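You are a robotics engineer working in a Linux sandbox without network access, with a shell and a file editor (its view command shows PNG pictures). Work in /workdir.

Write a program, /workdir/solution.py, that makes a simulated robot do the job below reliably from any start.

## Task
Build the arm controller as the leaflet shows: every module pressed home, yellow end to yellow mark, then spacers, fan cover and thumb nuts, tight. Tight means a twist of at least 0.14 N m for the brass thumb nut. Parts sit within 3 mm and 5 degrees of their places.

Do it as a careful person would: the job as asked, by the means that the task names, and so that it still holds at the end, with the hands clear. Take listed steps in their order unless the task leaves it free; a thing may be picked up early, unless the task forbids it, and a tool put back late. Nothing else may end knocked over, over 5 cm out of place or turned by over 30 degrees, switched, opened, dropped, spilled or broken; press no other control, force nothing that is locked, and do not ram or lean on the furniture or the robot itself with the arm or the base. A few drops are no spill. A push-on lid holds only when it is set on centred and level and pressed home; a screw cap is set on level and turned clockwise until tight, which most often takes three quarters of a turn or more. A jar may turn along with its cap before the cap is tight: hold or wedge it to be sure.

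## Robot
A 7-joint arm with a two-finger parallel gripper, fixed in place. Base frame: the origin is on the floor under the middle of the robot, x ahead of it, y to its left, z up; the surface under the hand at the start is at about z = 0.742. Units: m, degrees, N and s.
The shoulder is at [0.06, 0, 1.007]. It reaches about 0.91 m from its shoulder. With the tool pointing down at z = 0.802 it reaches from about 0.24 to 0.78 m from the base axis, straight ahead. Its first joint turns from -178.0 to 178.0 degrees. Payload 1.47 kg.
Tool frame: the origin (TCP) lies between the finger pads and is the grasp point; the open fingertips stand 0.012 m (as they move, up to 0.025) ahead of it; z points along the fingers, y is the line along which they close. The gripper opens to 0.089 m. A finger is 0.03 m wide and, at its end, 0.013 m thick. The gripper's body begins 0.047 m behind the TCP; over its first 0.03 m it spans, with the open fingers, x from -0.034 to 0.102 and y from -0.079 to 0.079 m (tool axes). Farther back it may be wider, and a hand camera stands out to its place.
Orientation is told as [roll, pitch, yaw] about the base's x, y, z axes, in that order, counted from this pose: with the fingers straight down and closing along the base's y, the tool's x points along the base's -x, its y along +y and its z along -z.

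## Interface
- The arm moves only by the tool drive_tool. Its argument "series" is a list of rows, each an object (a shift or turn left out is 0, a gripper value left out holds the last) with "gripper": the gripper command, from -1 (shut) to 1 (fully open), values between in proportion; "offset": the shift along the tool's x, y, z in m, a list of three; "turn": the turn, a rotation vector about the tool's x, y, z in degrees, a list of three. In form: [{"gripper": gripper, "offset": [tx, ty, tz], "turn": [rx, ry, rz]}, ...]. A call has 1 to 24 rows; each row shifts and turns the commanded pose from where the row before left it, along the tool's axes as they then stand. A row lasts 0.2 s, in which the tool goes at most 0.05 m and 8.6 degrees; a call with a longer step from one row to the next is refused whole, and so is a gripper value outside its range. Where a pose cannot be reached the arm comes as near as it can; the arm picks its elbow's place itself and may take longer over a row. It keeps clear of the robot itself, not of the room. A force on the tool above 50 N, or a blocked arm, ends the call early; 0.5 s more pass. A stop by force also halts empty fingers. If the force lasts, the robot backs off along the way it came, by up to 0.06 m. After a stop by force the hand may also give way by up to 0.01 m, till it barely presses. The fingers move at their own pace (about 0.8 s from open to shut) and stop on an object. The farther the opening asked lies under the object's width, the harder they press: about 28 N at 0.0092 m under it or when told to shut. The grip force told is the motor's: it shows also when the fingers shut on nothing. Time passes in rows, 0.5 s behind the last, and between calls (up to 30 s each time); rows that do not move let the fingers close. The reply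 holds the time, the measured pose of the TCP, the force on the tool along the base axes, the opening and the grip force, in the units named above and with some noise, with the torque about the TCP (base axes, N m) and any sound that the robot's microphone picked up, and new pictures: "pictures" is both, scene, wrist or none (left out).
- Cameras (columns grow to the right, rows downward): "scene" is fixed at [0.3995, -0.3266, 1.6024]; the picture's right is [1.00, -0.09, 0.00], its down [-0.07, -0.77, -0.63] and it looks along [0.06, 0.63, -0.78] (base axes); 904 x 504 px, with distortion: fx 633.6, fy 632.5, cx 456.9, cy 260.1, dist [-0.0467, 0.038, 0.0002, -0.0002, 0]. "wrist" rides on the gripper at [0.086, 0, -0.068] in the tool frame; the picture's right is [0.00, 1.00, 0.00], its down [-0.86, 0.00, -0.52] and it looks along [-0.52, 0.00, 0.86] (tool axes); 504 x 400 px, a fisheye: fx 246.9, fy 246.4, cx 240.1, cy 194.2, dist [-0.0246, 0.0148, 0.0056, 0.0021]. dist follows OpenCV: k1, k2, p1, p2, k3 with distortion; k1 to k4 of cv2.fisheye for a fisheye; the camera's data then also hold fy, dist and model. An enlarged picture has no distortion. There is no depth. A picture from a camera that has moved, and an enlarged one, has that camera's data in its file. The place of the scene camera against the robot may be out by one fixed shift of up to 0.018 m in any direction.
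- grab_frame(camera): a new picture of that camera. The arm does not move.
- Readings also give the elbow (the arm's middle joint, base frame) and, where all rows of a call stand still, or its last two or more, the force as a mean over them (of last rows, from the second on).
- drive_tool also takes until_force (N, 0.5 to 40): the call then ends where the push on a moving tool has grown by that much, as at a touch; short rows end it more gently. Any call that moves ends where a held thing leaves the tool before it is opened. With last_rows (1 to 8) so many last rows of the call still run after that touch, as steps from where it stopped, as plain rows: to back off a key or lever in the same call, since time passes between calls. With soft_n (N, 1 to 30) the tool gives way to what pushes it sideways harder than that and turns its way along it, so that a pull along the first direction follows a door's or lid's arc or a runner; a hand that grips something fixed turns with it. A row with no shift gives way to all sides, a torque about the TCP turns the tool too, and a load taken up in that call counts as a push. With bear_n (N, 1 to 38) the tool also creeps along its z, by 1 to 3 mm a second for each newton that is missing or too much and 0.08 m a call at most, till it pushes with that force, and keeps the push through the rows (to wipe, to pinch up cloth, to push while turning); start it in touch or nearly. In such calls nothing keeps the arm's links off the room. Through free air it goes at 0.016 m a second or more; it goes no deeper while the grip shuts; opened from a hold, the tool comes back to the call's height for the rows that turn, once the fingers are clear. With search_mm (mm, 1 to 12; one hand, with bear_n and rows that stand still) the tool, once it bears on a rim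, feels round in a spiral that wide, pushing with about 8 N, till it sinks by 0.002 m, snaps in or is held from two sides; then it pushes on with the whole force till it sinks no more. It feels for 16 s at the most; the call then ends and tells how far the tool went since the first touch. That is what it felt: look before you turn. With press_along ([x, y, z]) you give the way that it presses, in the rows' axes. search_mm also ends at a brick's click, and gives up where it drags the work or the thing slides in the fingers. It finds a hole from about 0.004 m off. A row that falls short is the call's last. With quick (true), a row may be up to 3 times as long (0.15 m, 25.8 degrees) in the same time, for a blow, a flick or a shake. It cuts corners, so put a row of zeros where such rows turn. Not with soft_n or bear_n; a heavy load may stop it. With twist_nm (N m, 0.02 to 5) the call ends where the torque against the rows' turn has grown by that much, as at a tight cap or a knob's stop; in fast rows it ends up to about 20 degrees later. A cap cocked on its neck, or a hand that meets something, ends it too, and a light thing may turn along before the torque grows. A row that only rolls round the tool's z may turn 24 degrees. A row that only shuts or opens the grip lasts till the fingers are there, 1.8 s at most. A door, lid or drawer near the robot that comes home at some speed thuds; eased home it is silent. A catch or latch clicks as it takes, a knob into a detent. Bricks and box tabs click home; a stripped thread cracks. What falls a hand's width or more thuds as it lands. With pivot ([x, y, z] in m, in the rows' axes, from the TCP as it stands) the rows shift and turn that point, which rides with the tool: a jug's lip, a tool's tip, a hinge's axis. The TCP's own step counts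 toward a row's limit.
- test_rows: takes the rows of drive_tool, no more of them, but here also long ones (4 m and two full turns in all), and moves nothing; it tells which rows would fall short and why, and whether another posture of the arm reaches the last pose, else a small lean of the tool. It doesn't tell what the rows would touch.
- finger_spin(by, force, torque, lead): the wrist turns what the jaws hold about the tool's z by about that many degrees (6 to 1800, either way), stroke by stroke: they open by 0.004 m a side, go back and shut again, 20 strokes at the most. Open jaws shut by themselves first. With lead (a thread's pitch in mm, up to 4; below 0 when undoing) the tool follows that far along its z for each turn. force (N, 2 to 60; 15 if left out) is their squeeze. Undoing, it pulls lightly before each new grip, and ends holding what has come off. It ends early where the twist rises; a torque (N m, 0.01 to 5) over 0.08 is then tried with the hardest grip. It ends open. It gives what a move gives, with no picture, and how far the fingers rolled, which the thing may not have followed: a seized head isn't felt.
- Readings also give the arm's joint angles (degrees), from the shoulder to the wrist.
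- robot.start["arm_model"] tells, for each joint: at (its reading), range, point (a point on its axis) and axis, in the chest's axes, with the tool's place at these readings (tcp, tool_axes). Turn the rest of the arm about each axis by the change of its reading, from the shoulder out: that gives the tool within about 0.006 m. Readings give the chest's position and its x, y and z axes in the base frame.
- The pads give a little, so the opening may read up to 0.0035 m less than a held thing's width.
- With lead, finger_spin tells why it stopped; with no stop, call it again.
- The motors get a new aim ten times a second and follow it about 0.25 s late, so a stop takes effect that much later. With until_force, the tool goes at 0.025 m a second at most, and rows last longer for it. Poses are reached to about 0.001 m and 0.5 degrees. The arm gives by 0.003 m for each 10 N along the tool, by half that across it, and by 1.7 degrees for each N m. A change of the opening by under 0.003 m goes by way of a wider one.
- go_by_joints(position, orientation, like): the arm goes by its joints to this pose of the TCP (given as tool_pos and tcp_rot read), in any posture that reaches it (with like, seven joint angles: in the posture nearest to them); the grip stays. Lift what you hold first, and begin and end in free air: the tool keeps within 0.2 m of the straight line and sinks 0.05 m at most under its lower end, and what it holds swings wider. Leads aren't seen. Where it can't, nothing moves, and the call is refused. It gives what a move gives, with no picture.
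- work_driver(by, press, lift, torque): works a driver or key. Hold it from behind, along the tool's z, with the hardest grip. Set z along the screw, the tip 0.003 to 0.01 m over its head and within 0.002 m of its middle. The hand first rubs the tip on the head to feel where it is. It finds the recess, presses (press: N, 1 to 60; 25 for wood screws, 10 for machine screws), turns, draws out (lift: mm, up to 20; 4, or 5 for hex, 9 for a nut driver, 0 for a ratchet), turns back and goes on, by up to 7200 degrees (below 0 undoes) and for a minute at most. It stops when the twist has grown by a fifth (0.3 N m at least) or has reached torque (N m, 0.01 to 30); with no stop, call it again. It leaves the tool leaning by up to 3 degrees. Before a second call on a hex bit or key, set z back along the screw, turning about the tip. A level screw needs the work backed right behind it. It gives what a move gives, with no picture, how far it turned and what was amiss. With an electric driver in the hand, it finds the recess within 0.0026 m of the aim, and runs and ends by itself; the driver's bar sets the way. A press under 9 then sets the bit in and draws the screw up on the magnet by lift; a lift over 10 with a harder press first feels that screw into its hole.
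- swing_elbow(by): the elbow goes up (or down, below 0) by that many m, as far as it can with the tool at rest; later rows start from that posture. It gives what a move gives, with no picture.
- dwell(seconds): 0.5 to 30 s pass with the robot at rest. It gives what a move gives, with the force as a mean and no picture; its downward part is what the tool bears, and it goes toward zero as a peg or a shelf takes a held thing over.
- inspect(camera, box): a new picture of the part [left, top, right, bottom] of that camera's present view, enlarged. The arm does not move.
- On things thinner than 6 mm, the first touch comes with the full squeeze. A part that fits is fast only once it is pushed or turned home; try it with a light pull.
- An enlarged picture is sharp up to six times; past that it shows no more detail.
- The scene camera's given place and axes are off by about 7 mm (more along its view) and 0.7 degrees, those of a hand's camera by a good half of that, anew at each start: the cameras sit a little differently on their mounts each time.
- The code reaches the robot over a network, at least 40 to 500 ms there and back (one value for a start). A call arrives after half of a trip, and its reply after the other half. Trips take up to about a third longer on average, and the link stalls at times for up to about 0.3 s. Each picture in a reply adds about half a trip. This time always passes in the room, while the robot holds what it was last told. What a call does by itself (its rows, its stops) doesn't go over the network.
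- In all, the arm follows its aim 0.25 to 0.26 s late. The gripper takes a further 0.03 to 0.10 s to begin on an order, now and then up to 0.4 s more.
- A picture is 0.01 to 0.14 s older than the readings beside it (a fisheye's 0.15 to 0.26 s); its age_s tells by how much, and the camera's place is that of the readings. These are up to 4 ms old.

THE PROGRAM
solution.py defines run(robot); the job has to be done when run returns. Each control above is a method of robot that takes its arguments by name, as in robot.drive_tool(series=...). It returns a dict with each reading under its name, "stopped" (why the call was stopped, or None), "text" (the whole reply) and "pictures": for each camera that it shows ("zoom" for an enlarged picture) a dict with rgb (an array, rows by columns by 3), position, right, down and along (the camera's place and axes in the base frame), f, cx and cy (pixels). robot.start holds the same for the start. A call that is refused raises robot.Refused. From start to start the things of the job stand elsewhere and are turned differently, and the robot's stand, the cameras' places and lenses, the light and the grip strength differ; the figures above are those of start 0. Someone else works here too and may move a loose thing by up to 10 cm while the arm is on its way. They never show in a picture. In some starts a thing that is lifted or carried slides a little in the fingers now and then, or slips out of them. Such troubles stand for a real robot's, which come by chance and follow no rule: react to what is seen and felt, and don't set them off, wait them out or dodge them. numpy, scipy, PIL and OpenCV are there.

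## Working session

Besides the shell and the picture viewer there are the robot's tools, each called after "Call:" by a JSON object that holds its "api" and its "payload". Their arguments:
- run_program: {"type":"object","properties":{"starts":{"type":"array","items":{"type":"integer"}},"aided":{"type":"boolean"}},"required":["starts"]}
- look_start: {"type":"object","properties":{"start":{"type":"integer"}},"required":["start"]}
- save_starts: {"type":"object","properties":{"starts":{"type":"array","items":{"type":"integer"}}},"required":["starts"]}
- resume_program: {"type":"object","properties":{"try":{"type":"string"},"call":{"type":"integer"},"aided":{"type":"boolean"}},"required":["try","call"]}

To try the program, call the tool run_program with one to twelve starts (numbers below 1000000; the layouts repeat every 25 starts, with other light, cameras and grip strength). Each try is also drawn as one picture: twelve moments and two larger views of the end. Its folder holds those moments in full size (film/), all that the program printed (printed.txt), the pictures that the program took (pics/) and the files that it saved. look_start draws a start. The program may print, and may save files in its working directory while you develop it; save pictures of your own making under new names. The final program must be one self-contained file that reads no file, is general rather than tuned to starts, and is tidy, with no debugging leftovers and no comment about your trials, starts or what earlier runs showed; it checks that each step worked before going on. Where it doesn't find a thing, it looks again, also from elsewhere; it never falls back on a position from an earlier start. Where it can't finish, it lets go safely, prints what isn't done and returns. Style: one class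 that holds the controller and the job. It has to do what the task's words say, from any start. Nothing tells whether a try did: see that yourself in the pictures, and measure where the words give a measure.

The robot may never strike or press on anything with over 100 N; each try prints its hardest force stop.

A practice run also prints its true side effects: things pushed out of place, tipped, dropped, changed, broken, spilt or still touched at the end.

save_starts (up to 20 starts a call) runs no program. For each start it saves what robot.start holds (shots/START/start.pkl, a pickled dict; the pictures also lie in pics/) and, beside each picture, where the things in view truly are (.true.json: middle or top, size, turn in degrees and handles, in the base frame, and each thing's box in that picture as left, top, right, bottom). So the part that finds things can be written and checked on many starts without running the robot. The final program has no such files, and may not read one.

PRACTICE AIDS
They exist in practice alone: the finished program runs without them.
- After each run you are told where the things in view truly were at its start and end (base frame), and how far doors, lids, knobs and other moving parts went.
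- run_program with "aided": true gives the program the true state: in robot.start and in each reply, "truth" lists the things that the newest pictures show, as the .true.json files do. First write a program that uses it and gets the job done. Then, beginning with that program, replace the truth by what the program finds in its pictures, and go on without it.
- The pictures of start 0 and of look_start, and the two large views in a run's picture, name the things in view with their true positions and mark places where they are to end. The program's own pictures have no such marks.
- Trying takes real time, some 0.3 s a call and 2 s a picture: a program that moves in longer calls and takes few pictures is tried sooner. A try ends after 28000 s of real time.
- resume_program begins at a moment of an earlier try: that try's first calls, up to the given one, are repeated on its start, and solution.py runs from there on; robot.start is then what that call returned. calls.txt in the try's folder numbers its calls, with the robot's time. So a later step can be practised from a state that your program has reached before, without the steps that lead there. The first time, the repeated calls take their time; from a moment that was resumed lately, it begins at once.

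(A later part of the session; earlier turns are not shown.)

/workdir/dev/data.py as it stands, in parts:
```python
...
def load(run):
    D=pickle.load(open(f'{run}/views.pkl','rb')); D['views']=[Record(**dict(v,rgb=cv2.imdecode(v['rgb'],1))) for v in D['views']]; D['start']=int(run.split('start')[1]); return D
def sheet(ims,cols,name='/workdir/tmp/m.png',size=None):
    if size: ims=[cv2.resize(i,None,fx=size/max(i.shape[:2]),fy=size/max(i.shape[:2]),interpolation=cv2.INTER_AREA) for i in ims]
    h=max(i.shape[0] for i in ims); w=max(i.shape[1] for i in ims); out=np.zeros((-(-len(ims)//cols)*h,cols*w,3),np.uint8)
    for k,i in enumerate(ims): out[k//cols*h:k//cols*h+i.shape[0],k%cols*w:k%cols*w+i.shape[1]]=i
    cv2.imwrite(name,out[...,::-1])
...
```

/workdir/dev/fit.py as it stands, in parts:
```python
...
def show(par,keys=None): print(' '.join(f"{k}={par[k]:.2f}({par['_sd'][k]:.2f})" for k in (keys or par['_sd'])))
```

View /workdir/start0/pics/000_scene.png

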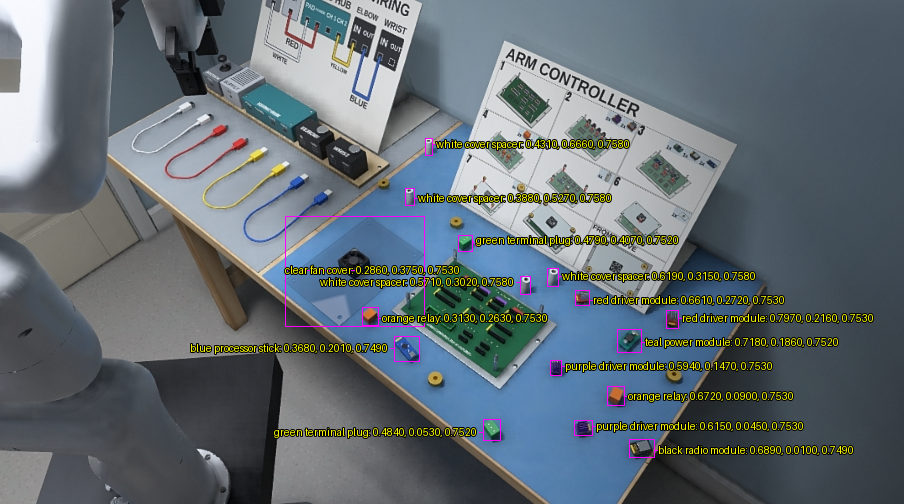

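```bash
cd /workdir; cat dev/trace.py; wc -l runs/013_*/trace.txt; ls runs/013_start0; grep -n -A75 '===== 2 ' runs/013_start0/trace.txt | cut -c1-260 | head -110
```

```text
"""Development wrapper: records each call of the program."""
import pickle, time, re, numpy as np
SKIP=('t','tool_pos','tcp_rot','wrist_force','moment','finger_gap','gripper_force','joint angles','elbow','chest position','chest axes',"joints allow a turn about the tool's z of",'stopped')
class Trace:
    def __init__(s,robot):
        s.r=robot; s.start=robot.start; s.Refused=robot.Refused; s.log=[]; s.f=open('trace.txt','w',buffering=1); s.t0=time.time(); s.cpu=time.process_time(); s.tag=''
    def note(s,*a): print('#',*a,file=s.f)
    def __getattr__(s,name):
        def f(**kw):
            cpu=time.process_time()-s.cpu
            try: r=getattr(s.r,name)(**kw)
            except s.Refused as e: s.note('refused',name,e); raise
            e={k:v for k,v in r.items() if k!='pictures'}
            e['pictures']={c:{k:v for k,v in p.items() if k!='rgb'} for c,p in (r.get('pictures') or {}).items()}
            e.update(name=name,kw=kw,tag=s.tag); s.log.append(e)
            o=' '.join(f'{k}={v if k!="series" else len(v)}' for k,v in kw.items() if k not in('position','orientation','like','seconds','camera'))
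            if 'series' in kw and 'gripper' in kw['series'][0]: o+=' g=%.1f'%((kw['series'][0]['gripper']+1)*44.5)
            line=f'{len(s.log)} {name.replace("drive_tool","drive")} {o}'
            if 'tool_pos' in r:
                ex=[l[:90] for l in r['text'].split('\n') if l.split(':')[0] not in SKIP and not l.startswith('stopped') and (not l.startswith('mean force') or max(map(abs,eval(l[11:])))>1.2)]
                line+=f" t{r['t']} {[round(v*1e3,1) for v in r['tool_pos']]} {r['tcp_rot']} gap {r['finger_gap']*1e3:.1f}"
                if np.abs(r['wrist_force']).max()>2: line+=f" F{r['wrist_force']}"
                if abs(r['moment'][2])>.07: line+=f" Mz{r['moment'][2]}"
                if r['stopped']: line+=' STOP '+re.sub(r'; the commanded.*','',r['stopped'])[:100]
                if ex: line+=' '+str(ex)
            if cpu>1: line+=f' cpu{cpu:.1f}'
            print(line,file=s.f); s.cpu=time.process_time()
            return r
        return f
    def save(s,end=True): pickle.dump(s.log,open('log.pkl','wb')); end and s.note('real',round(time.time()-s.t0),'cpu',round(time.process_time()))
   298 runs/013_start0/trace.txt
   781 runs/013_start1/trace.txt
   826 runs/013_start11/trace.txt
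   585 runs/013_start2/trace.txt
   338 runs/013_start3/trace.txt
   682 runs/013_start5/trace.txt
  3510 total
calls.txt
film
film.png
log.pkl
pics
printed.txt
solution.py
states.pkl
trace.txt
views.pkl
144:# ===== 2 purple driver
145-107 go_by_joints  t156.5 [459.5, 190.0, 1005.6] [-0.1, 10.2, -109.1] gap 17.1
146-108 dwell  t157.7 [459.5, 189.7, 1005.1] [-0.2, 10.0, -109.0] gap 17.1
147-109 inspect box=[142, 12, 340, 210]
148-# seen ['thumb nut@[29.0, -127.0] y45 m0.89 t1.39', 'spacer@[30.0, 99.0] y44 m0.71 t1.13', 'spacer@[55.0, 142.0] y46 m0.81 t1.28', 'blue proc@[-41.0, -116.0] y-12 m0.90 t1.16', 'orange re@[-124.0, -111.0] y85 m0.77 t1.18']
149-110 go_by_joints  t162.5 [806.3, 165.3, 848.1] [-0.1, 24.9, -167.3] gap 17.1 cpu2.3
150-111 dwell  t163.7 [806.4, 165.3, 848.3] [-0.1, 25.0, -167.2] gap 17.1
151-112 inspect box=[153, 22, 330, 199]
152-# seen []
153-113 go_by_joints  t166.7 [357.6, 198.1, 994.5] [0.2, 9.9, -99.3] gap 17.1
154-114 dwell  t167.9 [358.0, 198.2, 994.4] [0.0, 9.8, -99.4] gap 17.1
155-115 inspect box=[141, 12, 339, 210]
156-# seen ['thumb nut@[28.0, -127.0] y44 m0.85 t1.35', 'orange re@[-125.0, -111.0] y83 m0.75 t1.05', 'blue proc@[-163.0, -129.0] y-91 m0.52 t0.57', 'fan cover@[-224.0, -47.0] y89 m0.39 t0.58', 'blue proc@[-42.0, -116.0] y-12 m0.92 t1.24']
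157-116 go_by_joints  t171.7 [457.2, 83.0, 994.1] [-0.3, 10.1, -121.7] gap 17.1 cpu2.1
158-117 dwell  t172.9 [456.2, 84.1, 993.6] [0.0, 9.9, -121.7] gap 17.1
159-118 inspect box=[141, 12, 340, 210]
160-# seen ['thumb nut@[28.0, -127.0] y47 m0.82 t1.26', 'green plu@[144.0, -138.0] y162 m0.78 t1.19', 'purple dr@[188.0, 20.0] y-149 up-1.00 m0.73 t0.77', 'blue proc@[-42.0, -116.0] y-12 m0.93 t1.24']
161-119 go_by_joints  t176.4 [557.2, 117.3, 874.9] [-0.2, 10.0, -166.4] gap 17.1 cpu1.2
162-120 dwell  t177.6 [557.7, 116.7, 875.5] [-0.1, 10.1, -166.4] gap 17.1
163-121 inspect box=[153, 23, 329, 200]
164-# seen ['orange re@[252.0, 21.0] y97 m0.86 t1.19', 'purple dr@[190.0, 21.0] y170 up-0.02 m0.58 t0.63']
165-122 go_by_joints  t180.7 [607.5, 66.8, 874.9] [-0.1, 10.1, -106.7] gap 17.1
166-123 dwell  t181.9 [607.4, 66.7, 875.0] [-0.1, 10.1, -106.8] gap 17.1
167-124 inspect box=[152, 23, 329, 200]
168-# seen ['orange re@[251.0, 20.0] y97 m0.86 t1.30', 'purple dr@[191.0, 19.0] y122 up-0.02 m0.73 t0.91']
169-# moving purple dr@[191.0, 19.0] y122 up-0.02 m0.73 t0.91 None
170-# !!!!! recover there is no way to grasp the purple driver
171:# ===== 2 purple driver
172-125 go_by_joints  t186.1 [588.9, 78.3, 1002.3] [0.0, 10.0, -127.0] gap 17.1 cpu2.4
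173-126 dwell  t187.3 [589.1, 78.0, 1002.2] [-0.1, 9.9, -126.9] gap 17.1
174-127 inspect box=[142, 12, 340, 210]
175-# seen ['orange re@[251.0, 20.0] y97 m0.99 t1.40', 'purple dr@[193.0, 18.0] y23 up0.01 m0.61 t0.62', 'black rad@[320.0, -24.0] y53 m0.80 t1.10', 'thumb nut@[300.0, 109.0] y44 m0.76 t1.26', 'teal powe@[216.0, 120.0] y-96 m0.84 t1.11', 'thumb nut@[29.0, -127
176-128 go_by_joints  t191.3 [559.9, 112.5, 872.0] [0.3, 10.1, -167.3] gap 17.1 cpu1.8
177-129 dwell  t192.5 [560.0, 112.4, 872.3] [0.3, 10.1, -167.2] gap 17.1
178-130 inspect box=[151, 23, 328, 200]
179-# seen ['orange re@[251.0, 20.0] y98 m0.93 t1.40', 'purple dr@[190.0, 20.0] y-86 up-0.05 m0.62 t0.89']
180-# moving purple dr@[190.0, 20.0] y-86 up-0.05 m0.62 t0.89 None
181-# !!!!! recover there is no way to grasp the purple driver
182:# ===== 2 purple driver
183-131 go_by_joints  t196.7 [589.9, 79.9, 1004.8] [0.0, 10.1, -126.8] gap 17.1 cpu2.0
184-132 dwell  t197.9 [590.0, 80.1, 1004.5] [0.0, 10.0, -126.9] gap 17.1
185-133 inspect box=[141, 13, 339, 211]
186-# seen ['orange re@[251.0, 20.0] y98 m0.99 t1.37', 'purple dr@[188.0, 19.0] y-148 up-1.00 m0.65 t0.66', 'black rad@[320.0, -24.0] y53 m0.79 t1.10', 'thumb nut@[300.0, 109.0] y45 m0.74 t1.24', 'teal powe@[216.0, 121.0] y-95 m0.85 t1.13', 'thumb nut@[29.0, -
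187-134 go_by_joints  t201.6 [557.8, 116.5, 875.2] [0.3, 10.0, -166.7] gap 17.1 cpu1.5
188-135 dwell  t202.8 [557.7, 116.2, 875.0] [0.3, 10.0, -166.6] gap 17.1
189-136 inspect box=[151, 23, 328, 200]
190-# seen ['orange re@[251.0, 20.0] y97 m0.88 t1.23', 'purple dr@[189.0, 20.0] y58 up0.03 m0.57 t0.66']
191-137 go_by_joints  t205.9 [607.6, 66.5, 875.1] [-0.1, 9.9, -106.7] gap 17.1
192-138 dwell  t207.1 [607.5, 66.4, 875.0] [-0.1, 9.9, -106.8] gap 17.1
193-139 inspect box=[152, 23, 329, 200]
194-# seen ['orange re@[252.0, 20.0] y97 m0.88 t1.31', 'purple dr@[191.0, 18.0] y122 up-0.02 m0.65 t0.73']
195-140 go_by_joints  t209.7 [694.3, 86.3, 993.8] [0.0, 10.0, -128.3] gap 17.1
196-141 dwell  t210.9 [694.2, 86.8, 994.2] [0.1, 10.1, -128.1] gap 17.1
197-142 inspect box=[141, 13, 339, 211]
198-# seen ['orange re@[252.0, 20.0] y97 m1.00 t1.41', 'thumb nut@[301.0, 109.0] y44 m0.96 t1.46', 'purple dr@[189.0, 25.0] y29 up0.00 m0.55 t0.59', 'red drive@[251.0, 198.0] y116 m0.89 t1.14', 'teal powe@[216.0, 121.0] y-95 m0.81 t1.03', 'black rad@[321.0, -2
199-143 go_by_joints  t214.4 [562.1, 118.7, 871.9] [-0.2, 10.2, -166.4] gap 17.1 cpu1.3
200-144 dwell  t215.7 [562.5, 118.6, 872.0] [-0.2, 10.1, -166.3] gap 17.1
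201-145 inspect box=[152, 23, 329, 200]
202-# seen ['orange re@[252.0, 20.0] y98 m0.84 t1.12', 'purple dr@[190.0, 21.0] y-151 up-0.05 m0.64 t0.70']
203-146 go_by_joints  t218.8 [612.0, 68.9, 871.4] [0.1, 10.0, -106.6] gap 17.1
204-147 dwell  t219.9 [612.4, 69.1, 871.6] [0.2, 10.0, -106.6] gap 17.1
205-148 inspect box=[151, 23, 329, 201]
206-# seen ['orange re@[251.0, 20.0] y99 m0.88 t1.29', 'purple dr@[190.0, 20.0] y141 up-0.02 m0.65 t0.66']
207-149 go_by_joints  t222.6 [564.2, -26.7, 994.7] [0.1, 10.0, -137.8] gap 17.1
208-150 dwell  t223.9 [564.6, -26.5, 994.1] [0.0, 10.0, -137.7] gap 17.1
209-151 inspect box=[142, 12, 340, 210]
210-# seen ['purple dr@[189.0, 20.0] y156 up-0.07 m0.78 t1.11', 'green plu@[144.0, -138.0] y163 m0.73 t1.15', 'orange re@[251.0, 20.0] y99 m1.00 t1.30', 'black rad@[320.0, -24.0] y53 m0.95 t1.27']
211-152 go_by_joints  t227.6 [558.2, 116.6, 874.1] [0.1, 9.9, -166.7] gap 17.1 cpu1.3
212-153 dwell  t228.8 [558.3, 116.3, 874.4] [0.1, 9.9, -166.7] gap 17.1
213-154 inspect box=[151, 22, 329, 199]
214-# seen ['orange re@[251.0, 20.0] y97 m0.88 t1.21', 'purple dr@[189.0, 20.0] y172 up-0.04 m0.60 t0.82']
215-# moving purple dr@[189.0, 20.0] y172 up-0.04 m0.60 t0.82 None
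216-# !!!!! recover there is no way to grasp the purple driver
217:# ===== 2 purple driver
218-155 go_by_joints  t233.0 [589.6, 80.3, 1004.9] [0.1, 9.9, -126.7] gap 17.1 cpu2.0
219-156 dwell  t234.3 [589.6, 80.4, 1004.6] [0.1, 9.8, -126.8] gap 17.1
220-157 inspect box=[141, 12, 339, 210]
221-# seen ['orange re@[251.0, 20.0] y97 m0.99 t1.43', 'purple dr@[189.0, 24.0] y32 up0.01 m0.63 t0.67', 'black rad@[320.0, -24.0] y53 m0.78 t1.09', 'thumb nut@[300.0, 109.0] y46 m0.77 t1.27', 'teal powe@[215.0, 121.0] y-96 m0.85 t1.05', 'thumb nut@[29.0, -127
222-158 go_by_joints  t238.3 [561.5, 118.7, 871.8] [-0.1, 10.2, -166.6] gap 17.1 cpu1.8
223-159 dwell  t239.5 [561.7, 118.5, 872.2] [-0.1, 10.3, -166.5] gap 17.1
224-160 inspect box=[152, 23, 329, 200]
225-# seen ['orange re@[251.0, 20.0] y98 m0.87 t1.16', 'purple dr@[190.0, 20.0] y-166 up-0.05 m0.65 t0.88']
226-# moving purple dr@[190.0, 20.0] y-166 up-0.05 m0.65 t0.88 None
227-# !!!!! recover there is no way to grasp the purple driver
228:# ===== 2 purple driver
229-161 go_by_joints  t243.8 [589.1, 79.6, 1004.8] [0.1, 10.2, -126.9] gap 17.1 cpu2.1
230-162 dwell  t245.0 [589.2, 79.7, 1004.3] [0.1, 10.2, -127.0] gap 17.1
231-163 inspect box=[141, 13, 339, 211]
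232-# seen ['orange re@[252.0, 20.0] y97 m0.99 t1.39', 'purple dr@[190.0, 24.0] y33 up0.02 m0.63 t0.66', 'black rad@[320.0, -24.0] y53 m0.79 t1.09', 'thumb nut@[301.0, 109.0] y44 m0.74 t1.24', 'thumb nut@[29.0, -127.0] y44 m0.82 t1.32', 'teal powe@[216.0, 121.
233-164 go_by_joints  t249.0 [562.2, 118.9, 871.2] [-0.1, 10.2, -166.8] gap 17.1 cpu1.7
234-165 dwell  t250.2 [562.5, 118.8, 871.7] [-0.1, 10.2, -166.7] gap 17.1
235-166 inspect box=[152, 23, 329, 200]
236-# seen ['orange re@[252.0, 20.0] y98 m0.82 t1.11', 'purple dr@[189.0, 20.0] y44 up0.05 m0.53 t0.62']
237-167 go_by_joints  t253.4 [611.9, 68.0, 871.9] [-0.1, 10.2, -106.4] gap 17.1
238-168 dwell  t254.6 [611.7, 68.0, 871.9] [-0.1, 10.1, -106.5] gap 17.1
239-169 inspect box=[153, 23, 330, 200]
240-# seen ['orange re@[251.0, 20.0] y98 m0.87 t1.28', 'purple dr@[189.0, 20.0] y-119 up-0.02 m0.65 t0.70']
241-170 go_by_joints  t257.2 [694.2, 87.2, 994.3] [0.0, 10.2, -128.1] gap 17.1
242-171 dwell  t258.4 [693.9, 86.8, 993.9] [0.0, 10.2, -128.1] gap 17.1
243-172 inspect box=[141, 13, 339, 211]
244-# seen ['orange re@[252.0, 20.0] y96 m1.00 t1.45', 'thumb nut@[301.0, 109.0] y44 m0.95 t1.45', 'purple dr@[190.0, 22.0] y-147 up-1.00 m0.61 t0.68', 'red drive@[251.0, 198.0] y116 m0.89 t1.14', 'teal powe@[216.0, 121.0] y-95 m0.82 t1.02', 'black rad@[321.0,
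245-173 go_by_joints  t262.0 [561.4, 116.7, 875.1] [0.1, 10.0, -166.7] gap 17.1 cpu1.5
246-174 dwell  t263.2 [561.5, 116.7, 875.0] [0.1, 9.9, -166.7] gap 17.1
247-175 inspect box=[152, 23, 329, 200]
248-# seen ['orange re@[251.0, 20.0] y97 m0.79 t1.10', 'purple dr@[190.0, 20.0] y141 up-0.04 m0.69 t0.94']
249-# moving purple dr@[190.0, 20.0] y141 up-0.04 m0.69 t0.94 None
250-# !!!!! recover there is no way to grasp the purple driver
251:# ===== 2 purple driver
252-176 go_by_joints  t267.5 [589.1, 79.3, 1004.5] [0.2, 10.0, -126.7] gap 17.1 cpu2.0
253-177 dwell  t268.7 [589.2, 79.3, 1004.5] [0.2, 10.0, -126.8] gap 17.1
```

```bash
cd /workdir; sed -n 60,144p runs/013_start0/trace.txt | cut -c1-230; cat runs/013_start0/printed.txt | tail -30
```

```text
45 go_by_joints  t68.5 [757.4, 207.7, 968.5] [-0.1, 24.7, -163.5] gap 88.8 cpu1.3
46 dwell  t69.7 [757.1, 207.9, 969.0] [0.0, 24.9, -163.1] gap 88.8
47 inspect box=[148, 18, 333, 203]
# seen ['red drive@[251.0, 198.0] y116 m0.95 t1.24', 'black rad@[347.0, 254.0] y91 m0.33 t0.65']
# ===== 0 red driver
48 go_by_joints  t72.8 [597.5, 240.9, 875.3] [-0.1, 10.2, -155.9] gap 88.8
49 dwell  t74.0 [597.6, 241.0, 875.5] [-0.1, 10.2, -155.9] gap 88.8
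50 inspect box=[151, 23, 328, 200]
# seen ['red drive@[115.0, 142.0] y45 m0.95 t1.28', 'spacer@[55.0, 142.0] y44 m0.84 t1.33']
51 go_by_joints  t79.5 [662.7, 272.1, 828.1] [0.1, -0.1, -0.2] gap 88.8
52 drive series=1 g=20.4 t81.0 [662.9, 272.1, 828.5] [0.2, -0.2, -0.2] gap 20.6
53 dwell  t82.2 [662.9, 272.1, 828.5] [0.2, -0.2, -0.2] gap 20.6
54 inspect box=[163, 119, 323, 279]
# fit pick red driver q0.92 [-0.0, -0.24, 0.01, -0.0, -0.0, 0.08]
# verify pick red drive@[116.0, 142.0] y45 m0.94 [0.03, -0.04, -0.0, -0.0, -0.0, -0.0]
55 drive series=1 t83.7 [662.1, 271.5, 803.9] [0.1, -0.1, -0.2] gap 20.6
56 drive series=3 until_force=5 t85.8 [662.6, 271.9, 780.2] [0.2, -0.2, -0.2] gap 20.6
57 drive series=1 g=0.0 t87.2 [662.6, 271.8, 780.2] [0.2, -0.1, -0.2] gap 10.2
58 drive series=4 t88.8 [664.2, 272.4, 842.5] [0.1, -0.1, -0.2] gap 10.2
59 drive series=8 t91.2 [469.8, 315.6, 844.9] [-0.1, 0.0, -45.0] gap 10.2
60 drive series=1 until_force=4 t93.6 [469.8, 315.0, 802.5] [-0.1, 0.0, -44.8] gap 10.2
61 dwell  t94.8 [469.7, 314.9, 802.2] [-0.1, 0.0, -44.8] gap 10.2
62 inspect box=[177, 184, 311, 318]
# fit measure_grip red driver q0.90 [-0.2, 0.03, 0.18, -0.11, 0.68, 0.06]
63 drive series=2 t96.2 [469.7, 313.6, 802.1] [-0.1, 0.0, -44.8] gap 10.2
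# miss [-0.0, -0.12, 8.91]
64 drive series=1 until_force=20 t98.1 [470.1, 313.7, 793.7] [-0.1, 0.0, -44.8] gap 10.2 STOP stopped in row 1: the force on the tool changed by as much as was asked ['heard: snap']
# sunk [0.4, -0.02, 0.51] True
65 drive series=1 g=17.4 t99.2 [469.4, 313.4, 793.0] [-0.1, 0.0, -44.8] gap 17.1
66 drive series=4 t100.7 [469.5, 311.8, 842.9] [-0.1, 0.0, -44.8] gap 17.4
67 dwell  t101.9 [469.2, 312.0, 842.8] [-0.1, 0.0, -44.8] gap 17.4
68 inspect box=[187, 139, 304, 256]
# fit fit_part red driver q0.94 [-0.13, 0.21, 1.27, -0.76, 0.13, 0.3]
# ===== 1 purple driver
69 go_by_joints  t105.1 [526.5, 128.0, 875.0] [-0.1, 10.1, -164.5] gap 17.4
70 dwell  t106.3 [526.6, 127.9, 875.1] [0.0, 10.1, -164.4] gap 17.4
71 inspect box=[152, 23, 329, 201]
# seen ['purple dr@[156.0, 6.0] y-53 m0.91 t1.18']
72 go_by_joints  t109.1 [593.7, 145.4, 828.3] [0.1, 0.3, -97.9] gap 17.4
73 drive series=1 g=20.4 t110.0 [593.5, 145.5, 828.3] [0.2, -0.2, -98.0] gap 20.5
74 dwell  t111.2 [593.5, 145.5, 828.4] [0.2, -0.2, -98.0] gap 20.5
75 inspect box=[163, 119, 323, 279]
# fit pick purple driver q0.85 [0.01, 0.3, 0.21, 0.0, 0.0, 0.08]
# verify pick purple dr@[156.0, 6.0] y-53 m0.92 [0.01, 0.03, -0.0, 0.0, 0.0, 0.11]
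76 drive series=1 t112.5 [595.4, 145.0, 804.5] [0.2, -0.2, -98.0] gap 20.5
77 drive series=3 until_force=5 t114.6 [595.0, 146.0, 778.4] [0.2, -0.2, -97.9] gap 20.5
78 drive series=1 g=0.0 t116.0 [595.0, 146.1, 778.7] [0.2, -0.2, -97.9] gap 10.5
79 drive series=4 t117.5 [594.2, 146.3, 844.2] [0.2, -0.2, -98.0] gap 0.2
# !!!!! recover the purple driver does not sit in the fingers as it should
80 drive series=1 until_force=15 t118.4 [594.4, 146.7, 844.3] [0.2, -0.2, -97.9] gap 0.2 STOP stopped in row 1: the held thing left the tool
# ===== 1 purple driver
81 go_by_joints  t120.6 [544.0, 38.2, 875.1] [0.2, 9.9, -175.5] gap 0.2
82 dwell  t121.8 [543.9, 38.3, 875.1] [0.2, 9.9, -175.4] gap 0.2
83 inspect box=[151, 22, 328, 200]
# seen ['orange re@[251.0, 20.0] y98 m0.90 t1.24', 'purple dr@[242.0, -52.0] y-131 m0.92 t1.24']
84 go_by_joints  t124.5 [612.4, 45.2, 829.1] [0.0, -0.2, -176.4] gap 0.2
85 drive series=1 g=20.4 t125.8 [612.1, 45.6, 829.0] [-0.1, -0.2, -176.4] gap 20.1
86 dwell  t127.0 [612.1, 45.6, 829.0] [-0.1, -0.2, -176.4] gap 20.1
87 inspect box=[164, 118, 323, 278]
# fit pick purple driver q0.90 [0.04, -0.03, -0.33, 0.0, 0.0, 0.08]
# verify pick purple dr@[242.0, -52.0] y-131 m0.90 [0.02, -0.03, -0.0, 0.0, 0.0, -0.13]
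88 drive series=1 t128.2 [612.3, 46.0, 803.9] [-0.1, -0.1, -176.4] gap 20.1
89 drive series=3 until_force=5 t130.4 [612.0, 45.6, 777.5] [-0.1, -0.2, -176.4] gap 20.1
90 drive series=1 g=0.0 t131.7 [612.0, 45.5, 777.7] [0.0, -0.2, -175.9] gap 10.3
91 drive series=4 t133.2 [612.0, 45.3, 843.8] [0.0, -0.2, -175.9] gap 10.3
92 drive series=21 t138.1 [494.3, 289.1, 843.0] [0.0, -0.1, -44.9] gap 10.3
93 drive series=1 until_force=4 t140.6 [494.1, 286.7, 798.4] [0.1, -0.1, -45.0] gap 10.3
94 dwell  t141.8 [494.2, 286.8, 798.7] [0.1, -0.1, -45.0] gap 10.3
95 inspect box=[176, 185, 311, 320]
# fit measure_grip purple driver q0.94 [-0.15, -0.04, 0.13, -0.37, 0.34, 0.22]
96 drive series=2 t143.2 [494.7, 290.7, 799.4] [0.1, -0.1, -45.0] gap 10.3
97 drive series=2 t144.3 [493.6, 289.2, 799.3] [0.1, -0.1, -45.0] gap 10.3
98 drive series=2 t145.4 [494.7, 289.6, 799.4] [0.1, -0.1, -45.0] gap 10.3
99 drive series=2 t146.5 [493.5, 288.4, 800.3] [0.1, -0.1, -45.0] gap 10.3
100 drive series=2 t147.7 [494.5, 289.4, 800.3] [0.1, -0.1, -45.0] gap 10.3
101 drive series=2 t148.8 [494.5, 289.4, 800.4] [0.1, -0.1, -45.0] gap 10.3
# miss [0.26, 0.29, 9.37]
102 drive series=1 until_force=20 t150.6 [494.5, 289.0, 791.2] [0.1, -0.1, -45.0] gap 10.3 STOP stopped in row 1: the force on the tool changed by as much as was asked ['heard: snap']
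# sunk [0.26, -0.11, 0.17] True
103 drive series=1 g=17.4 t151.7 [494.4, 290.0, 790.0] [0.0, -0.1, -45.0] gap 17.1
104 drive series=4 t153.2 [494.5, 290.8, 840.7] [0.1, -0.1, -45.0] gap 17.1
105 dwell  t154.4 [494.1, 290.5, 840.1] [0.1, -0.1, -45.0] gap 17.1
106 inspect box=[182, 142, 301, 260]
# fit fit_part purple driver q0.96 [-0.41, 0.1, 0.75, 0.1, -0.02, 0.03]
# ===== 2 purple driver
Trying again: the purple driver does not sit in the fingers as it should.
Trying again: there is no way to grasp the purple driver.
Trying again: there is no way to grasp the purple driver.
Trying again: there is no way to grasp the purple driver.
Trying again: there is no way to grasp the purple driver.
Trying again: there is no way to grasp the purple driver.
Trying again: there is no way to grasp the purple driver.
ENDED 2 LookupError('the purple driver could not be fitted')
done 2 t None cpu 55
```

```bash
cd /workdir; cat dev/data.py dev/mont.py; ls runs/013_start0/pics | head -50
```

```text
import sys; sys.path.insert(0,'/workdir/dev')
import pickle,glob,cv2,numpy as np
from types import SimpleNamespace as Record
np.set_printoptions(precision=2,suppress=True,linewidth=170)
def load(run):
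    D=pickle.load(open(f'{run}/views.pkl','rb')); D['views']=[Record(**dict(v,rgb=cv2.imdecode(v['rgb'],1))) for v in D['views']]; D['start']=int(run.split('start')[1]); return D
def sheet(ims,cols,name='/workdir/tmp/m.png',size=None):
    if size: ims=[cv2.resize(i,None,fx=size/max(i.shape[:2]),fy=size/max(i.shape[:2]),interpolation=cv2.INTER_AREA) for i in ims]
    h=max(i.shape[0] for i in ims); w=max(i.shape[1] for i in ims); out=np.zeros((-(-len(ims)//cols)*h,cols*w,3),np.uint8)
    for k,i in enumerate(ims): out[k//cols*h:k//cols*h+i.shape[0],k%cols*w:k%cols*w+i.shape[1]]=i
    cv2.imwrite(name,out[...,::-1])
from main import *
def asm(D):
    st=pickle.load(open(f'/workdir/shots/{D["start"]%25}/start.pkl','rb')); a=Assembler(Record(start=st)); a.mount=D['mount']; return a
def draw(a,v,shape,pose,im=None,k=1):
    im=cv2.resize(v.rgb,None,fx=k,fy=k) if im is None else im
    P,px,ac,w=a.find_edges(v,v.camera,shape,pose,2.5); uv=a.project(v,apply(pose,P))
    for p,q,ww in zip(uv,px,w): cv2.circle(im,tuple((((p+.5)*k-.5)*8).astype(int)),6,(0,255,0) if ww>.3 and norm(p-q)<1.2 else (255,0,0) if ww>.3 else (255,0,255),-1,cv2.LINE_AA,3)
    return im
RUNS=sorted(glob.glob('/workdir/runs/01[12]_*'))
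def calibrated(r):
    D=load(r); a=asm(D); B,M=pickle.load(open('/workdir/tmp/cal.pkl','rb'))[r]; a.mount=a.mount@M; a.board=B; a.table=742.
    for v in D['views']: v.camera=v.camera@M
    return D,a
def kind_of(name):
    for k,K in (('red d',RED),('purple d',PURPLE),('teal p',POWER),('black r',RADIO),('blue p',PROCESSOR),('relay',RELAY),('terminal',PLUG),('spacer',SPACER),('thumb',NUT),('fan c',COVER)):
        if k in name: return K
def truths(v):
    return [(K,shift(t['centre'][0]*1e3,t['centre'][1]*1e3,742)@turn(Z,t.get('yaw',0)),t) for t in v.truth or [] for K in [kind_of(t['name'])] if K]
import sys,cv2,numpy as np,glob
out,cols,scale=sys.argv[1],int(sys.argv[2]),float(sys.argv[3])
L=[]
for f in sys.argv[4:]:
    im=cv2.imread(f); im=cv2.resize(im,None,fx=scale,fy=scale,interpolation=cv2.INTER_CUBIC if scale>1 else cv2.INTER_AREA)
    cv2.putText(im,f.split('/')[-1][:-4],(4,14),0,.5,(0,255,255),1); L.append(im)
h=max(i.shape[0] for i in L);w=max(i.shape[1] for i in L)
M=np.zeros((h*((len(L)+cols-1)//cols),w*cols,3),np.uint8)
for k,i in enumerate(L): M[k//cols*h:k//cols*h+i.shape[0],k%cols*w:k%cols*w+i.shape[1]]=i
cv2.imwrite(out,M)
000_scene.json
000_scene.png
000_wrist.json
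000_wrist.png
001_scene.json
001_scene.png
004_wrist.json
004_wrist.png
005_zoom.json
005_zoom.png
009_zoom.json
009_zoom.png
013_zoom.json
013_zoom.png
017_zoom.json
017_zoom.png
020_zoom.json
020_zoom.png
024_zoom.json
024_zoom.png
028_zoom.json
028_zoom.png
031_zoom.json
031_zoom.png
035_zoom.json
035_zoom.png
039_zoom.json
039_zoom.png
043_zoom.json
043_zoom.png
046_zoom.json
046_zoom.png
050_zoom.json
050_zoom.png
054_zoom.json
054_zoom.png
057_zoom.json
057_zoom.png
061_zoom.json
061_zoom.png
066_zoom.json
066_zoom.png
076_zoom.json
076_zoom.png
083_zoom.json
083_zoom.png
087_zoom.json
087_zoom.png
092_zoom.json
092_zoom.png
```

```bash
cd /workdir; head -20 runs/013_start0/calls.txt; cat runs/013_start0/pics/054_zoom.json | head -40; ls runs/013_start0/pics/*.png | wc -l; python3 -c "
import pickle
D=pickle.load(open('runs/013_start0/views.pkl','rb'));print(len(D['views']),[v['call'] for v in D['views']][:30])"; ls runs/013_start0/pics/*.png | xargs -n1 basename | tr '\n' ' '
```

```text
1 0.1 s grab_frame
2 3.2 s go_by_joints
3 4.5 s dwell
4 4.7 s grab_frame
5 5.0 s inspect
6 7.7 s go_by_joints
7 8.9 s dwell
8 9.3 s inspect
9 14.6 s go_by_joints
10 15.8 s dwell
11 16.0 s inspect
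12 19.6 s go_by_joints
13 20.9 s dwell
14 21.1 s inspect
15 23.8 s go_by_joints
16 25.0 s dwell
17 25.2 s inspect
18 28.6 s go_by_joints
19 29.8 s dwell
20 30.0 s inspect
{"position": [0.7392, 0.1394, 1.0758], "right": [0.2042, -0.9789, 0.002], "down": [-0.9141, -0.1901, 0.3582], "along": [-0.3503, -0.075, -0.9336], "f": 513.0, "cx": 253.5, "cy": 481.7, "age_s": 0.226}61
58 [4, 5, 8, 11, 14, 17, 20, 23, 26, 29, 32, 35, 38, 41, 44, 47, 50, 54, 62, 68, 71, 75, 83, 87, 95, 106, 109, 112, 115, 118]
000_scene.png 000_wrist.png 001_scene.png 004_wrist.png 005_zoom.png 009_zoom.png 013_zoom.png 017_zoom.png 020_zoom.png 024_zoom.png 028_zoom.png 031_zoom.png 035_zoom.png 039_zoom.png 043_zoom.png 046_zoom.png 050_zoom.png 054_zoom.png 057_zoom.png 061_zoom.png 066_zoom.png 076_zoom.png 083_zoom.png 087_zoom.png 092_zoom.png 101_zoom.png 106_zoom.png 116_zoom.png 128_zoom.png 132_zoom.png 135_zoom.png 139_zoom.png 142_zoom.png 146_zoom.png 149_zoom.png 153_zoom.png 156_zoom.png 160_zoom.png 163_zoom.png 166_zoom.png 170_zoom.png 173_zoom.png 177_zoom.png 180_zoom.png 183_zoom.png 187_zoom.png 190_zoom.png 193_zoom.png 197_zoom.png 200_zoom.png 203_zoom.png 207_zoom.png 210_zoom.png 213_zoom.png 217_zoom.png 220_zoom.png 223_zoom.png 226_zoom.png 230_zoom.png 233_zoom.png 236_zoom.png 
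```

```bash
cd /workdir; cat >> dev/data.py <<'EOF'
def run_views(run):
    run=run if '/' in run else '/workdir/runs/'+run
    D=pickle.load(open(f'{run}/views.pkl','rb')); D['start']=int(run.split('start')[1])
    fs=[f for f in glob.glob(f'{run}/pics/*.png') if 'scene' not in f and '/000_' not in f]
    import os; fs.sort(key=lambda f:(int(os.path.basename(f).split('_')[0]),'zoom' in f,f))
    if len(fs)!=len(D['views']): print('count differs',len(fs),len(D['views']))
    class V(Record):
        def __getattr__(s,k):
            if k=='rgb': s.rgb=cv2.imread(s.file)[...,::-1].copy(); return s.rgb
            raise AttributeError(k)
    D['views']=[V(**v,file=f) for v,f in zip(D['views'],fs)]; D['by']={v.call:v for v in D['views']}
    return D
EOF
cat > dev/show.py <<'EOF'
# show.py run size cols call call ...
from data import *
D=run_views(sys.argv[1]); L=[]
for c in sys.argv[4:]:
    v=D['by'][int(c)]; im=cv2.resize(v.rgb,None,fx=int(sys.argv[2])/max(v.rgb.shape),fy=int(sys.argv[2])/max(v.rgb.shape),interpolation=cv2.INTER_AREA); cv2.putText(im,c,(4,14),0,.5,(255,255,0),1); L.append(im)
sheet(L,int(sys.argv[3]))
EOF
python3 dev/show.py 013_start0 500 3 75 121 124 130 154 175; grep -h "does not sit" -B4 -A2 runs/013_start{1,5,11}/trace.txt | cut -c1-200
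```

```text
453 drive series=1 t597.0 [311.0, 595.6, 806.9] [0.2, -0.1, -119.9] gap 23.9
454 drive series=3 until_force=5 t599.1 [310.8, 594.6, 782.3] [0.2, 0.0, -119.9] gap 23.9
455 drive series=1 g=0.0 t600.3 [311.0, 594.7, 783.1] [0.2, 0.0, -119.4] gap 13.8
456 drive series=4 t601.7 [311.7, 594.7, 847.7] [0.2, 0.0, -119.4] gap 0.0
# !!!!! recover the spacer does not sit in the fingers as it should
457 drive series=1 until_force=15 t602.5 [311.7, 594.8, 847.5] [0.2, 0.0, -119.4] gap 0.0 STOP stopped in row 1: the held thing left the tool
# ===== 14 spacer
--
# verify pick teal powe@[28.0, -92.0] y-36 m0.81 [0.06, 0.05, -0.0, -0.0, 0.0, -0.07]
159 drive series=1 t258.9 [355.0, 149.7, 802.7] [10.7, 21.8, -82.5] gap 31.4
160 drive series=3 until_force=5 t261.2 [359.0, 159.8, 780.1] [10.7, 21.7, -82.5] gap 31.4
161 drive series=1 g=0.0 t262.6 [359.3, 159.4, 781.5] [10.7, 21.7, -82.4] gap 13.2 F[-1.3, -1.3, 4.8] ['mean force: [-0.99, -1.17, 3.79]']
# !!!!! recover the teal power module does not sit in the fingers as it should
162 drive series=2 until_force=15 t265.9 [358.7, 159.4, 840.9] [10.8, 21.7, -82.5] gap 12.4
163 drive series=24 t271.6 [328.6, 146.8, 841.1] [4.1, 15.1, 175.3] gap 12.4
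--
# verify pick black rad@[163.0, 91.0] y154 m0.94 [-0.03, -0.0, -0.0, 0.0, -0.0, -0.04]
219 drive series=1 t365.8 [589.8, 203.1, 799.0] [0.0, 0.0, -70.8] gap 28.8
220 drive series=3 until_force=5 t368.1 [591.0, 201.7, 775.3] [0.0, 0.0, -70.9] gap 28.8
221 drive series=1 g=0.0 t369.5 [591.7, 201.9, 777.5] [0.2, 0.0, -70.8] gap 14.1 F[-0.2, -0.6, 3.1] ['mean force: [-0.51, -0.21, 2.37]']
# !!!!! recover the black radio module does not sit in the fingers as it should
222 drive series=2 until_force=15 t373.0 [588.7, 200.1, 840.5] [0.1, 0.0, -70.9] gap 14.1
223 drive series=12 t376.3 [585.6, 198.8, 843.1] [0.0, -0.2, -161.1] gap 14.1
--
# verify pick black rad@[163.0, 87.0] y64 m0.80 [-0.01, -0.03, 0.0, -0.0, -0.0, -0.05]
235 drive series=1 t392.4 [586.0, 200.4, 801.0] [0.0, 0.1, -160.9] gap 29.0
236 drive series=3 until_force=5 t394.7 [584.7, 200.3, 775.8] [0.0, 0.1, -160.9] gap 29.0
237 drive series=1 g=0.0 t396.1 [585.5, 200.7, 777.4] [0.0, 0.2, -160.9] gap 14.1 F[0.7, -0.1, 2.1] ['mean force: [0.34, 0.13, 1.85]']
# !!!!! recover the black radio module does not sit in the fingers as it should
238 drive series=2 until_force=15 t399.6 [585.0, 201.2, 837.5] [0.0, 0.1, -160.9] gap 14.1
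239 drive series=1 t400.7 [586.4, 201.8, 841.4] [0.0, 0.1, -160.9] gap 14.1
--
# verify pick blue proc@[222.0, 23.0] y180 m0.93 [-0.04, -0.07, 0.0, -0.0, -0.0, -0.0]
272 drive series=1 t448.9 [584.1, 113.0, 799.0] [0.2, -0.1, 134.9] gap 27.9
273 drive series=3 until_force=5 t451.2 [581.4, 112.8, 775.5] [0.2, -0.1, 134.9] gap 27.9
274 drive series=1 g=0.0 t452.6 [582.4, 112.9, 777.8] [0.0, 0.0, 134.4] gap 8.1 F[-0.8, 0.4, 3.8] ['mean force: [-0.27, -0.18, 2.83]']
# !!!!! recover the blue processor does not sit in the fingers as it should
275 drive series=2 until_force=15 t456.1 [582.9, 114.1, 838.4] [0.1, -0.1, 134.4] gap 8.1
276 drive series=8 t458.6 [596.6, 157.0, 843.3] [0.1, 0.0, -165.2] gap 8.1
--
292 drive series=21 t484.7 [369.9, 288.1, 842.0] [0.1, 0.1, -45.2] gap 13.6
293 drive series=1 until_force=4 t487.3 [370.0, 288.8, 799.5] [0.0, 0.1, -44.7] gap 7.9
294 dwell  t488.6 [370.0, 288.8, 799.5] [0.1, 0.1, -44.7] gap 7.9
295 inspect box=[185, 173, 308, 297]
# !!!!! recover the blue processor does not sit in the fingers as it should
296 drive series=1 until_force=15 t491.7 [369.2, 289.5, 844.0] [0.1, 0.1, -44.7] gap 7.9
297 drive series=21 t496.8 [580.2, 175.4, 841.4] [0.1, 0.0, -163.2] gap 7.9
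--
# verify pick blue proc@[175.0, 66.0] y-119 m0.90 [0.03, -0.01, -0.0, -0.0, -0.0, 0.04]
309 drive series=1 t513.0 [579.8, 176.5, 799.6] [0.0, -0.1, -164.2] gap 28.1
310 drive series=3 until_force=5 t515.3 [578.9, 178.5, 774.8] [0.0, -0.1, -164.2] gap 28.1
311 drive series=1 g=0.0 t516.8 [580.0, 178.3, 777.8] [-0.1, 0.1, -164.2] gap 8.1 F[-0.5, 0.2, 4.3] ['mean force: [-0.13, -0.03, 2.76]']
# !!!!! recover the blue processor does not sit in the fingers as it should
312 drive series=2 until_force=15 t520.3 [579.9, 179.0, 837.8] [0.0, -0.1, -164.2] gap 8.1
313 drive series=1 t521.4 [581.6, 177.5, 842.5] [0.0, -0.1, -163.2] gap 8.1
--
# verify pick blue proc@[2.0, -107.0] y-43 m0.89 [0.01, 0.03, -0.0, -0.0, 0.0, 0.07]
205 drive series=1 t259.1 [370.0, 282.1, 800.7] [-0.1, 0.2, -87.4] gap 28.2
206 drive series=3 until_force=5 t261.0 [369.6, 282.0, 775.8] [-0.1, 0.2, -87.3] gap 28.2
207 drive series=1 g=0.0 t262.2 [370.0, 282.2, 777.5] [0.0, 0.2, -87.3] gap 8.2 F[-0.5, -1.3, 4.0] ['mean force: [-0.36, -0.31, 2.76]']
# !!!!! recover the blue processor does not sit in the fingers as it should
208 drive series=2 until_force=15 t265.3 [370.2, 282.5, 840.0] [-0.1, 0.2, -87.3] gap 8.2
209 drive series=12 t268.3 [496.6, 127.8, 842.4] [-0.2, -0.1, -165.6] gap 8.2
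```

View /workdir/tmp/m.png

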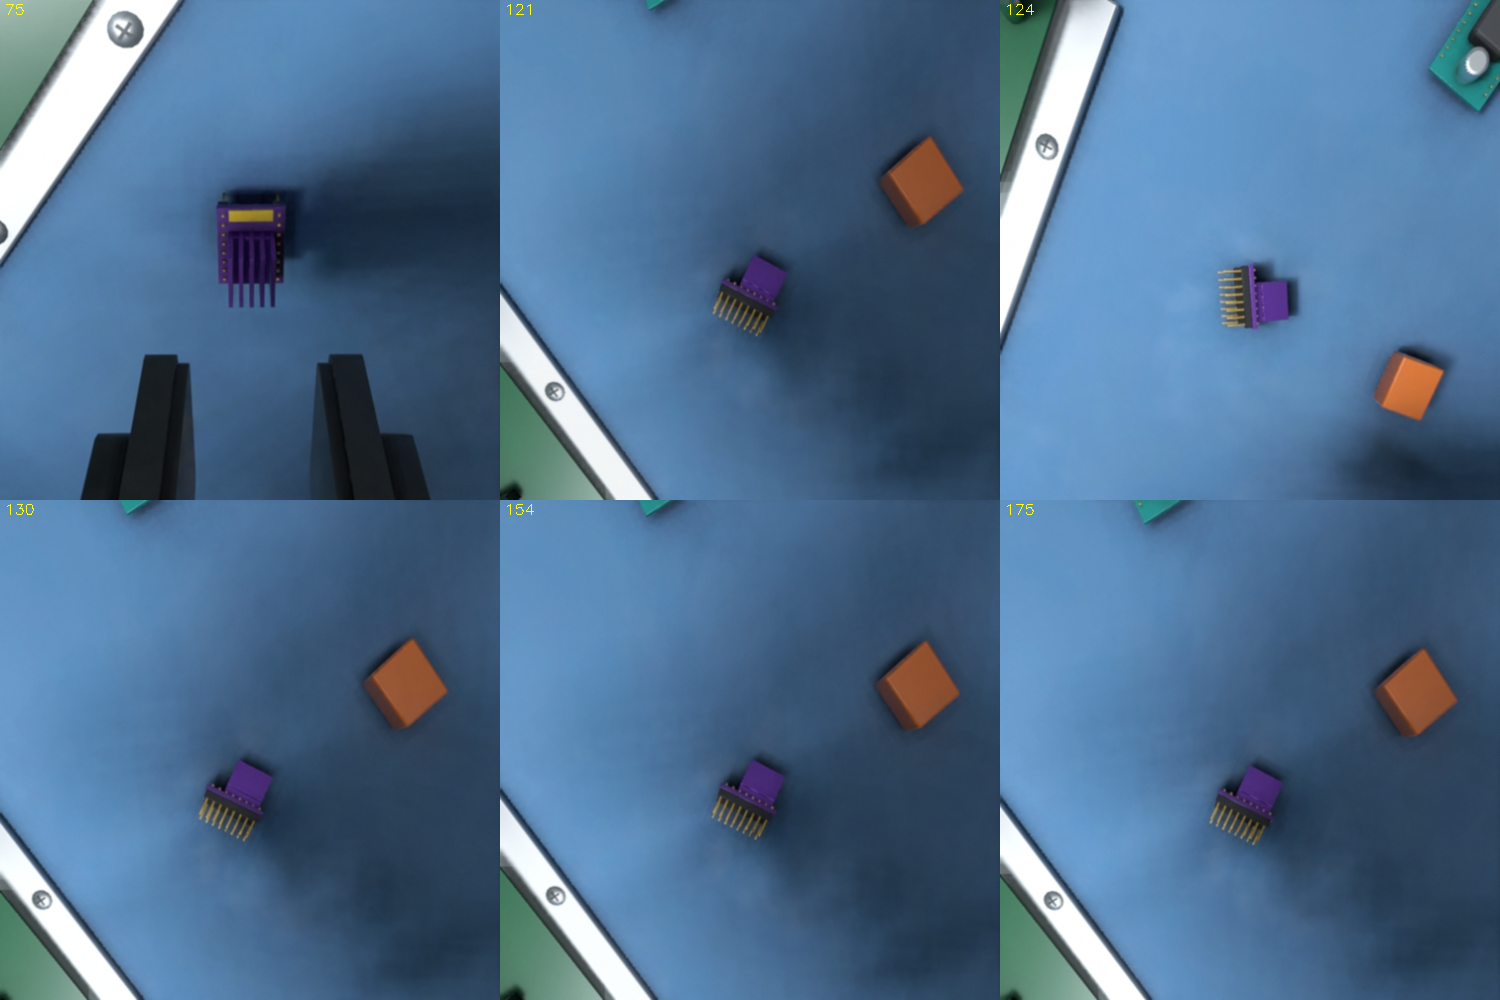

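```bash
cd /workdir; grep -n '!!!!!' runs/013_start{1,2,3,11}/trace.txt | cut -c1-150; echo; grep -n -B12 -A8 'move ended early' runs/013_start1/trace.txt | cut -c1-220 | head -60
```

```text
runs/013_start1/trace.txt:600:# !!!!! recover the spacer does not sit in the fingers as it should
runs/013_start1/trace.txt:736:# !!!!! recover a move ended early: stopped in row 1: the force on the tool changed by as much as was asked; the command
runs/013_start1/trace.txt:766:    s.tr.note('!!!!! recover',sys.exc_info()[1]); return super().recover(*a)
runs/013_start2/trace.txt:297:# !!!!! recover the seat of the blue processor is out of reach
runs/013_start2/trace.txt:465:# !!!!! recover there is no way to grasp the green plug
runs/013_start2/trace.txt:496:# !!!!! recover there is no way to grasp the green plug
runs/013_start2/trace.txt:507:# !!!!! recover there is no way to grasp the green plug
runs/013_start2/trace.txt:538:# !!!!! recover there is no way to grasp the green plug
runs/013_start2/trace.txt:549:# !!!!! recover there is no way to grasp the green plug
runs/013_start2/trace.txt:576:# !!!!! recover there is no way to grasp the green plug
runs/013_start3/trace.txt:75:# !!!!! recover the red driver is not where it was
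runs/013_start3/trace.txt:114:# !!!!! recover the red driver does not go home
runs/013_start3/trace.txt:211:# !!!!! recover the purple driver does not go home
runs/013_start3/trace.txt:264:# !!!!! recover the red driver is not where it was
runs/013_start3/trace.txt:277:# !!!!! recover the red driver is not where it was
runs/013_start3/trace.txt:290:# !!!!! recover the red driver is not where it was
runs/013_start3/trace.txt:303:# !!!!! recover the red driver is not where it was
runs/013_start3/trace.txt:316:# !!!!! recover the red driver is not where it was
runs/013_start3/trace.txt:329:# !!!!! recover the red driver is not where it was
runs/013_start11/trace.txt:276:# !!!!! recover the blue processor does not sit in the fingers as it should
runs/013_start11/trace.txt:788:# !!!!! recover there is no room to put the thumb nut down
runs/013_start11/trace.txt:817:    s.tr.note('!!!!! recover',sys.exc_info()[1]); return super().recover(*a)

724-552 drive series=1 g=31.5 t861.1 [505.6, 398.4, 820.6] [0.1, 0.0, 81.8] gap 31.2
725-553 dwell  t862.2 [505.6, 398.4, 820.6] [0.1, 0.0, 81.8] gap 31.2
726-554 inspect box=[159, 112, 320, 273]
727-# fit pick thumb nut q0.67 [0.31, -0.02, 0.18, -0.0, -0.0, -0.34]
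728-# verify pick thumb nut@[-33.0, 122.0] y39 m0.60 [0.07, -0.01, -0.0, 0.0, -0.0, -12.09]
729-555 drive series=1 t864.0 [506.5, 398.0, 796.1] [-0.1, -0.1, 81.3] gap 31.2
730-556 drive series=3 until_force=5 t866.0 [506.2, 398.0, 771.7] [-0.1, -0.1, 81.3] gap 31.2
731-557 drive series=1 g=0.0 t867.2 [506.2, 398.0, 771.8] [-0.1, -0.1, 81.3] gap 21.1
732-558 drive series=4 t868.7 [505.5, 397.8, 835.5] [0.0, 0.0, 81.3] gap 21.1
733-559 drive series=24 t874.3 [539.3, 306.1, 840.8] [0.0, -0.2, -117.4] gap 21.1
734-560 drive series=10 t876.9 [547.4, 267.7, 842.8] [0.1, -0.1, -49.6] gap 20.8
735-561 drive series=1 until_force=4 t878.6 [547.1, 267.5, 827.2] [0.0, -0.1, -49.7] gap 20.8 STOP stopped in row 1: the force on the tool changed by as much as was asked
736:# !!!!! recover a move ended early: stopped in row 1: the force on the tool changed by as much as was asked; the commanded pose now lies on the row's line, as far along as the tool got
737-562 drive series=1 until_force=15 t879.8 [546.9, 267.7, 826.9] [0.1, 0.0, -49.8] gap 20.8 STOP stopped in row 1: the force on the tool changed by as much as was asked
738-563 drive series=18 t881.7 [556.9, 240.6, 831.9] [-1.4, -1.1, -81.0] gap 0.0 STOP stopped in row 7: the held thing left the tool
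739-# Traceback (most recent call last):
740-  File "/workdir/dev/main.py", line 1170, in work
741-    self.fit_part(shape, seat)
742-    ~~~~~~~~~~~~~^^^^^^^^^^^^^
743-  File "/workdir/dev/dev.py", line 32, in fit_part
744-    s.tr.note('=====',len(s.fitted),shape.name); s.snap(); return super().fit_part(shape,seat)
745-                                                                  ~~~~~~~~~~~~~~~~^^^^^^^^^^^^
746-  File "/workdir/dev/main.py", line 1136, in fit_part
747-    self.hover(seat, self.board[2, 3] + (STUD_TOP if on_studs else SOCKET_TOP) + 3 - seat[2, 3])
748-    ~~~~~~~~~~^^^^^^^^^^^^^^^^^^^^^^^^^^^^^^^^^^^^^^^^^^^^^^^^^^^^^^^^^^^^^^^^^^^^^^^^^^^^^^^^^^
749-  File "/workdir/dev/main.py", line 1086, in hover
750-    self.move(goal, until_force=4)
751-    ~~~~~~~~~^^^^^^^^^^^^^^^^^^^^^
752-  File "/workdir/dev/main.py", line 314, in move
753:    raise RuntimeError(f'a move ended early: {stop}')
754:RuntimeError: a move ended early: stopped in row 1: the force on the tool changed by as much as was asked; the commanded pose now lies on the row's line, as far along as the tool got
755-
756-During handling of the above exception, another exception occurred:
757-
758-Traceback (most recent call last):
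759-  File "/workdir/dev/dev.py", line 50, in run
760-    try: a.work()
761-         ~~~~~~^^
762-  File "/workdir/dev/main.py", line 1174, in work
--
766-    s.tr.note('!!!!! recover',sys.exc_info()[1]); return super().recover(*a)
767-                                                         ~~~~~~~~~~~~~~~^^^^
768-  File "/workdir/dev/main.py", line 1158, in recover
769-    self.last_seen = self.put_down()
770-                     ~~~~~~~~~~~~~^^
771-  File "/workdir/dev/main.py", line 1041, in put_down
772-    self.travel(shift(z=CARRY_HEIGHT) @ tool)
773-    ~~~~~~~~~~~^^^^^^^^^^^^^^^^^^^^^^^^^^^^^^
774-  File "/workdir/dev/main.py", line 435, in travel
775-    self.move(*poses[:-1], goal, step=40)
776-    ~~~~~~~~~^^^^^^^^^^^^^^^^^^^^^^^^^^^^
777-  File "/workdir/dev/main.py", line 314, in move
778:    raise RuntimeError(f'a move ended early: {stop}')
779:RuntimeError: a move ended early: stopped in row 7: the held thing left the tool; the commanded pose is now the measured one
780-
781-# real 988 cpu 31
```

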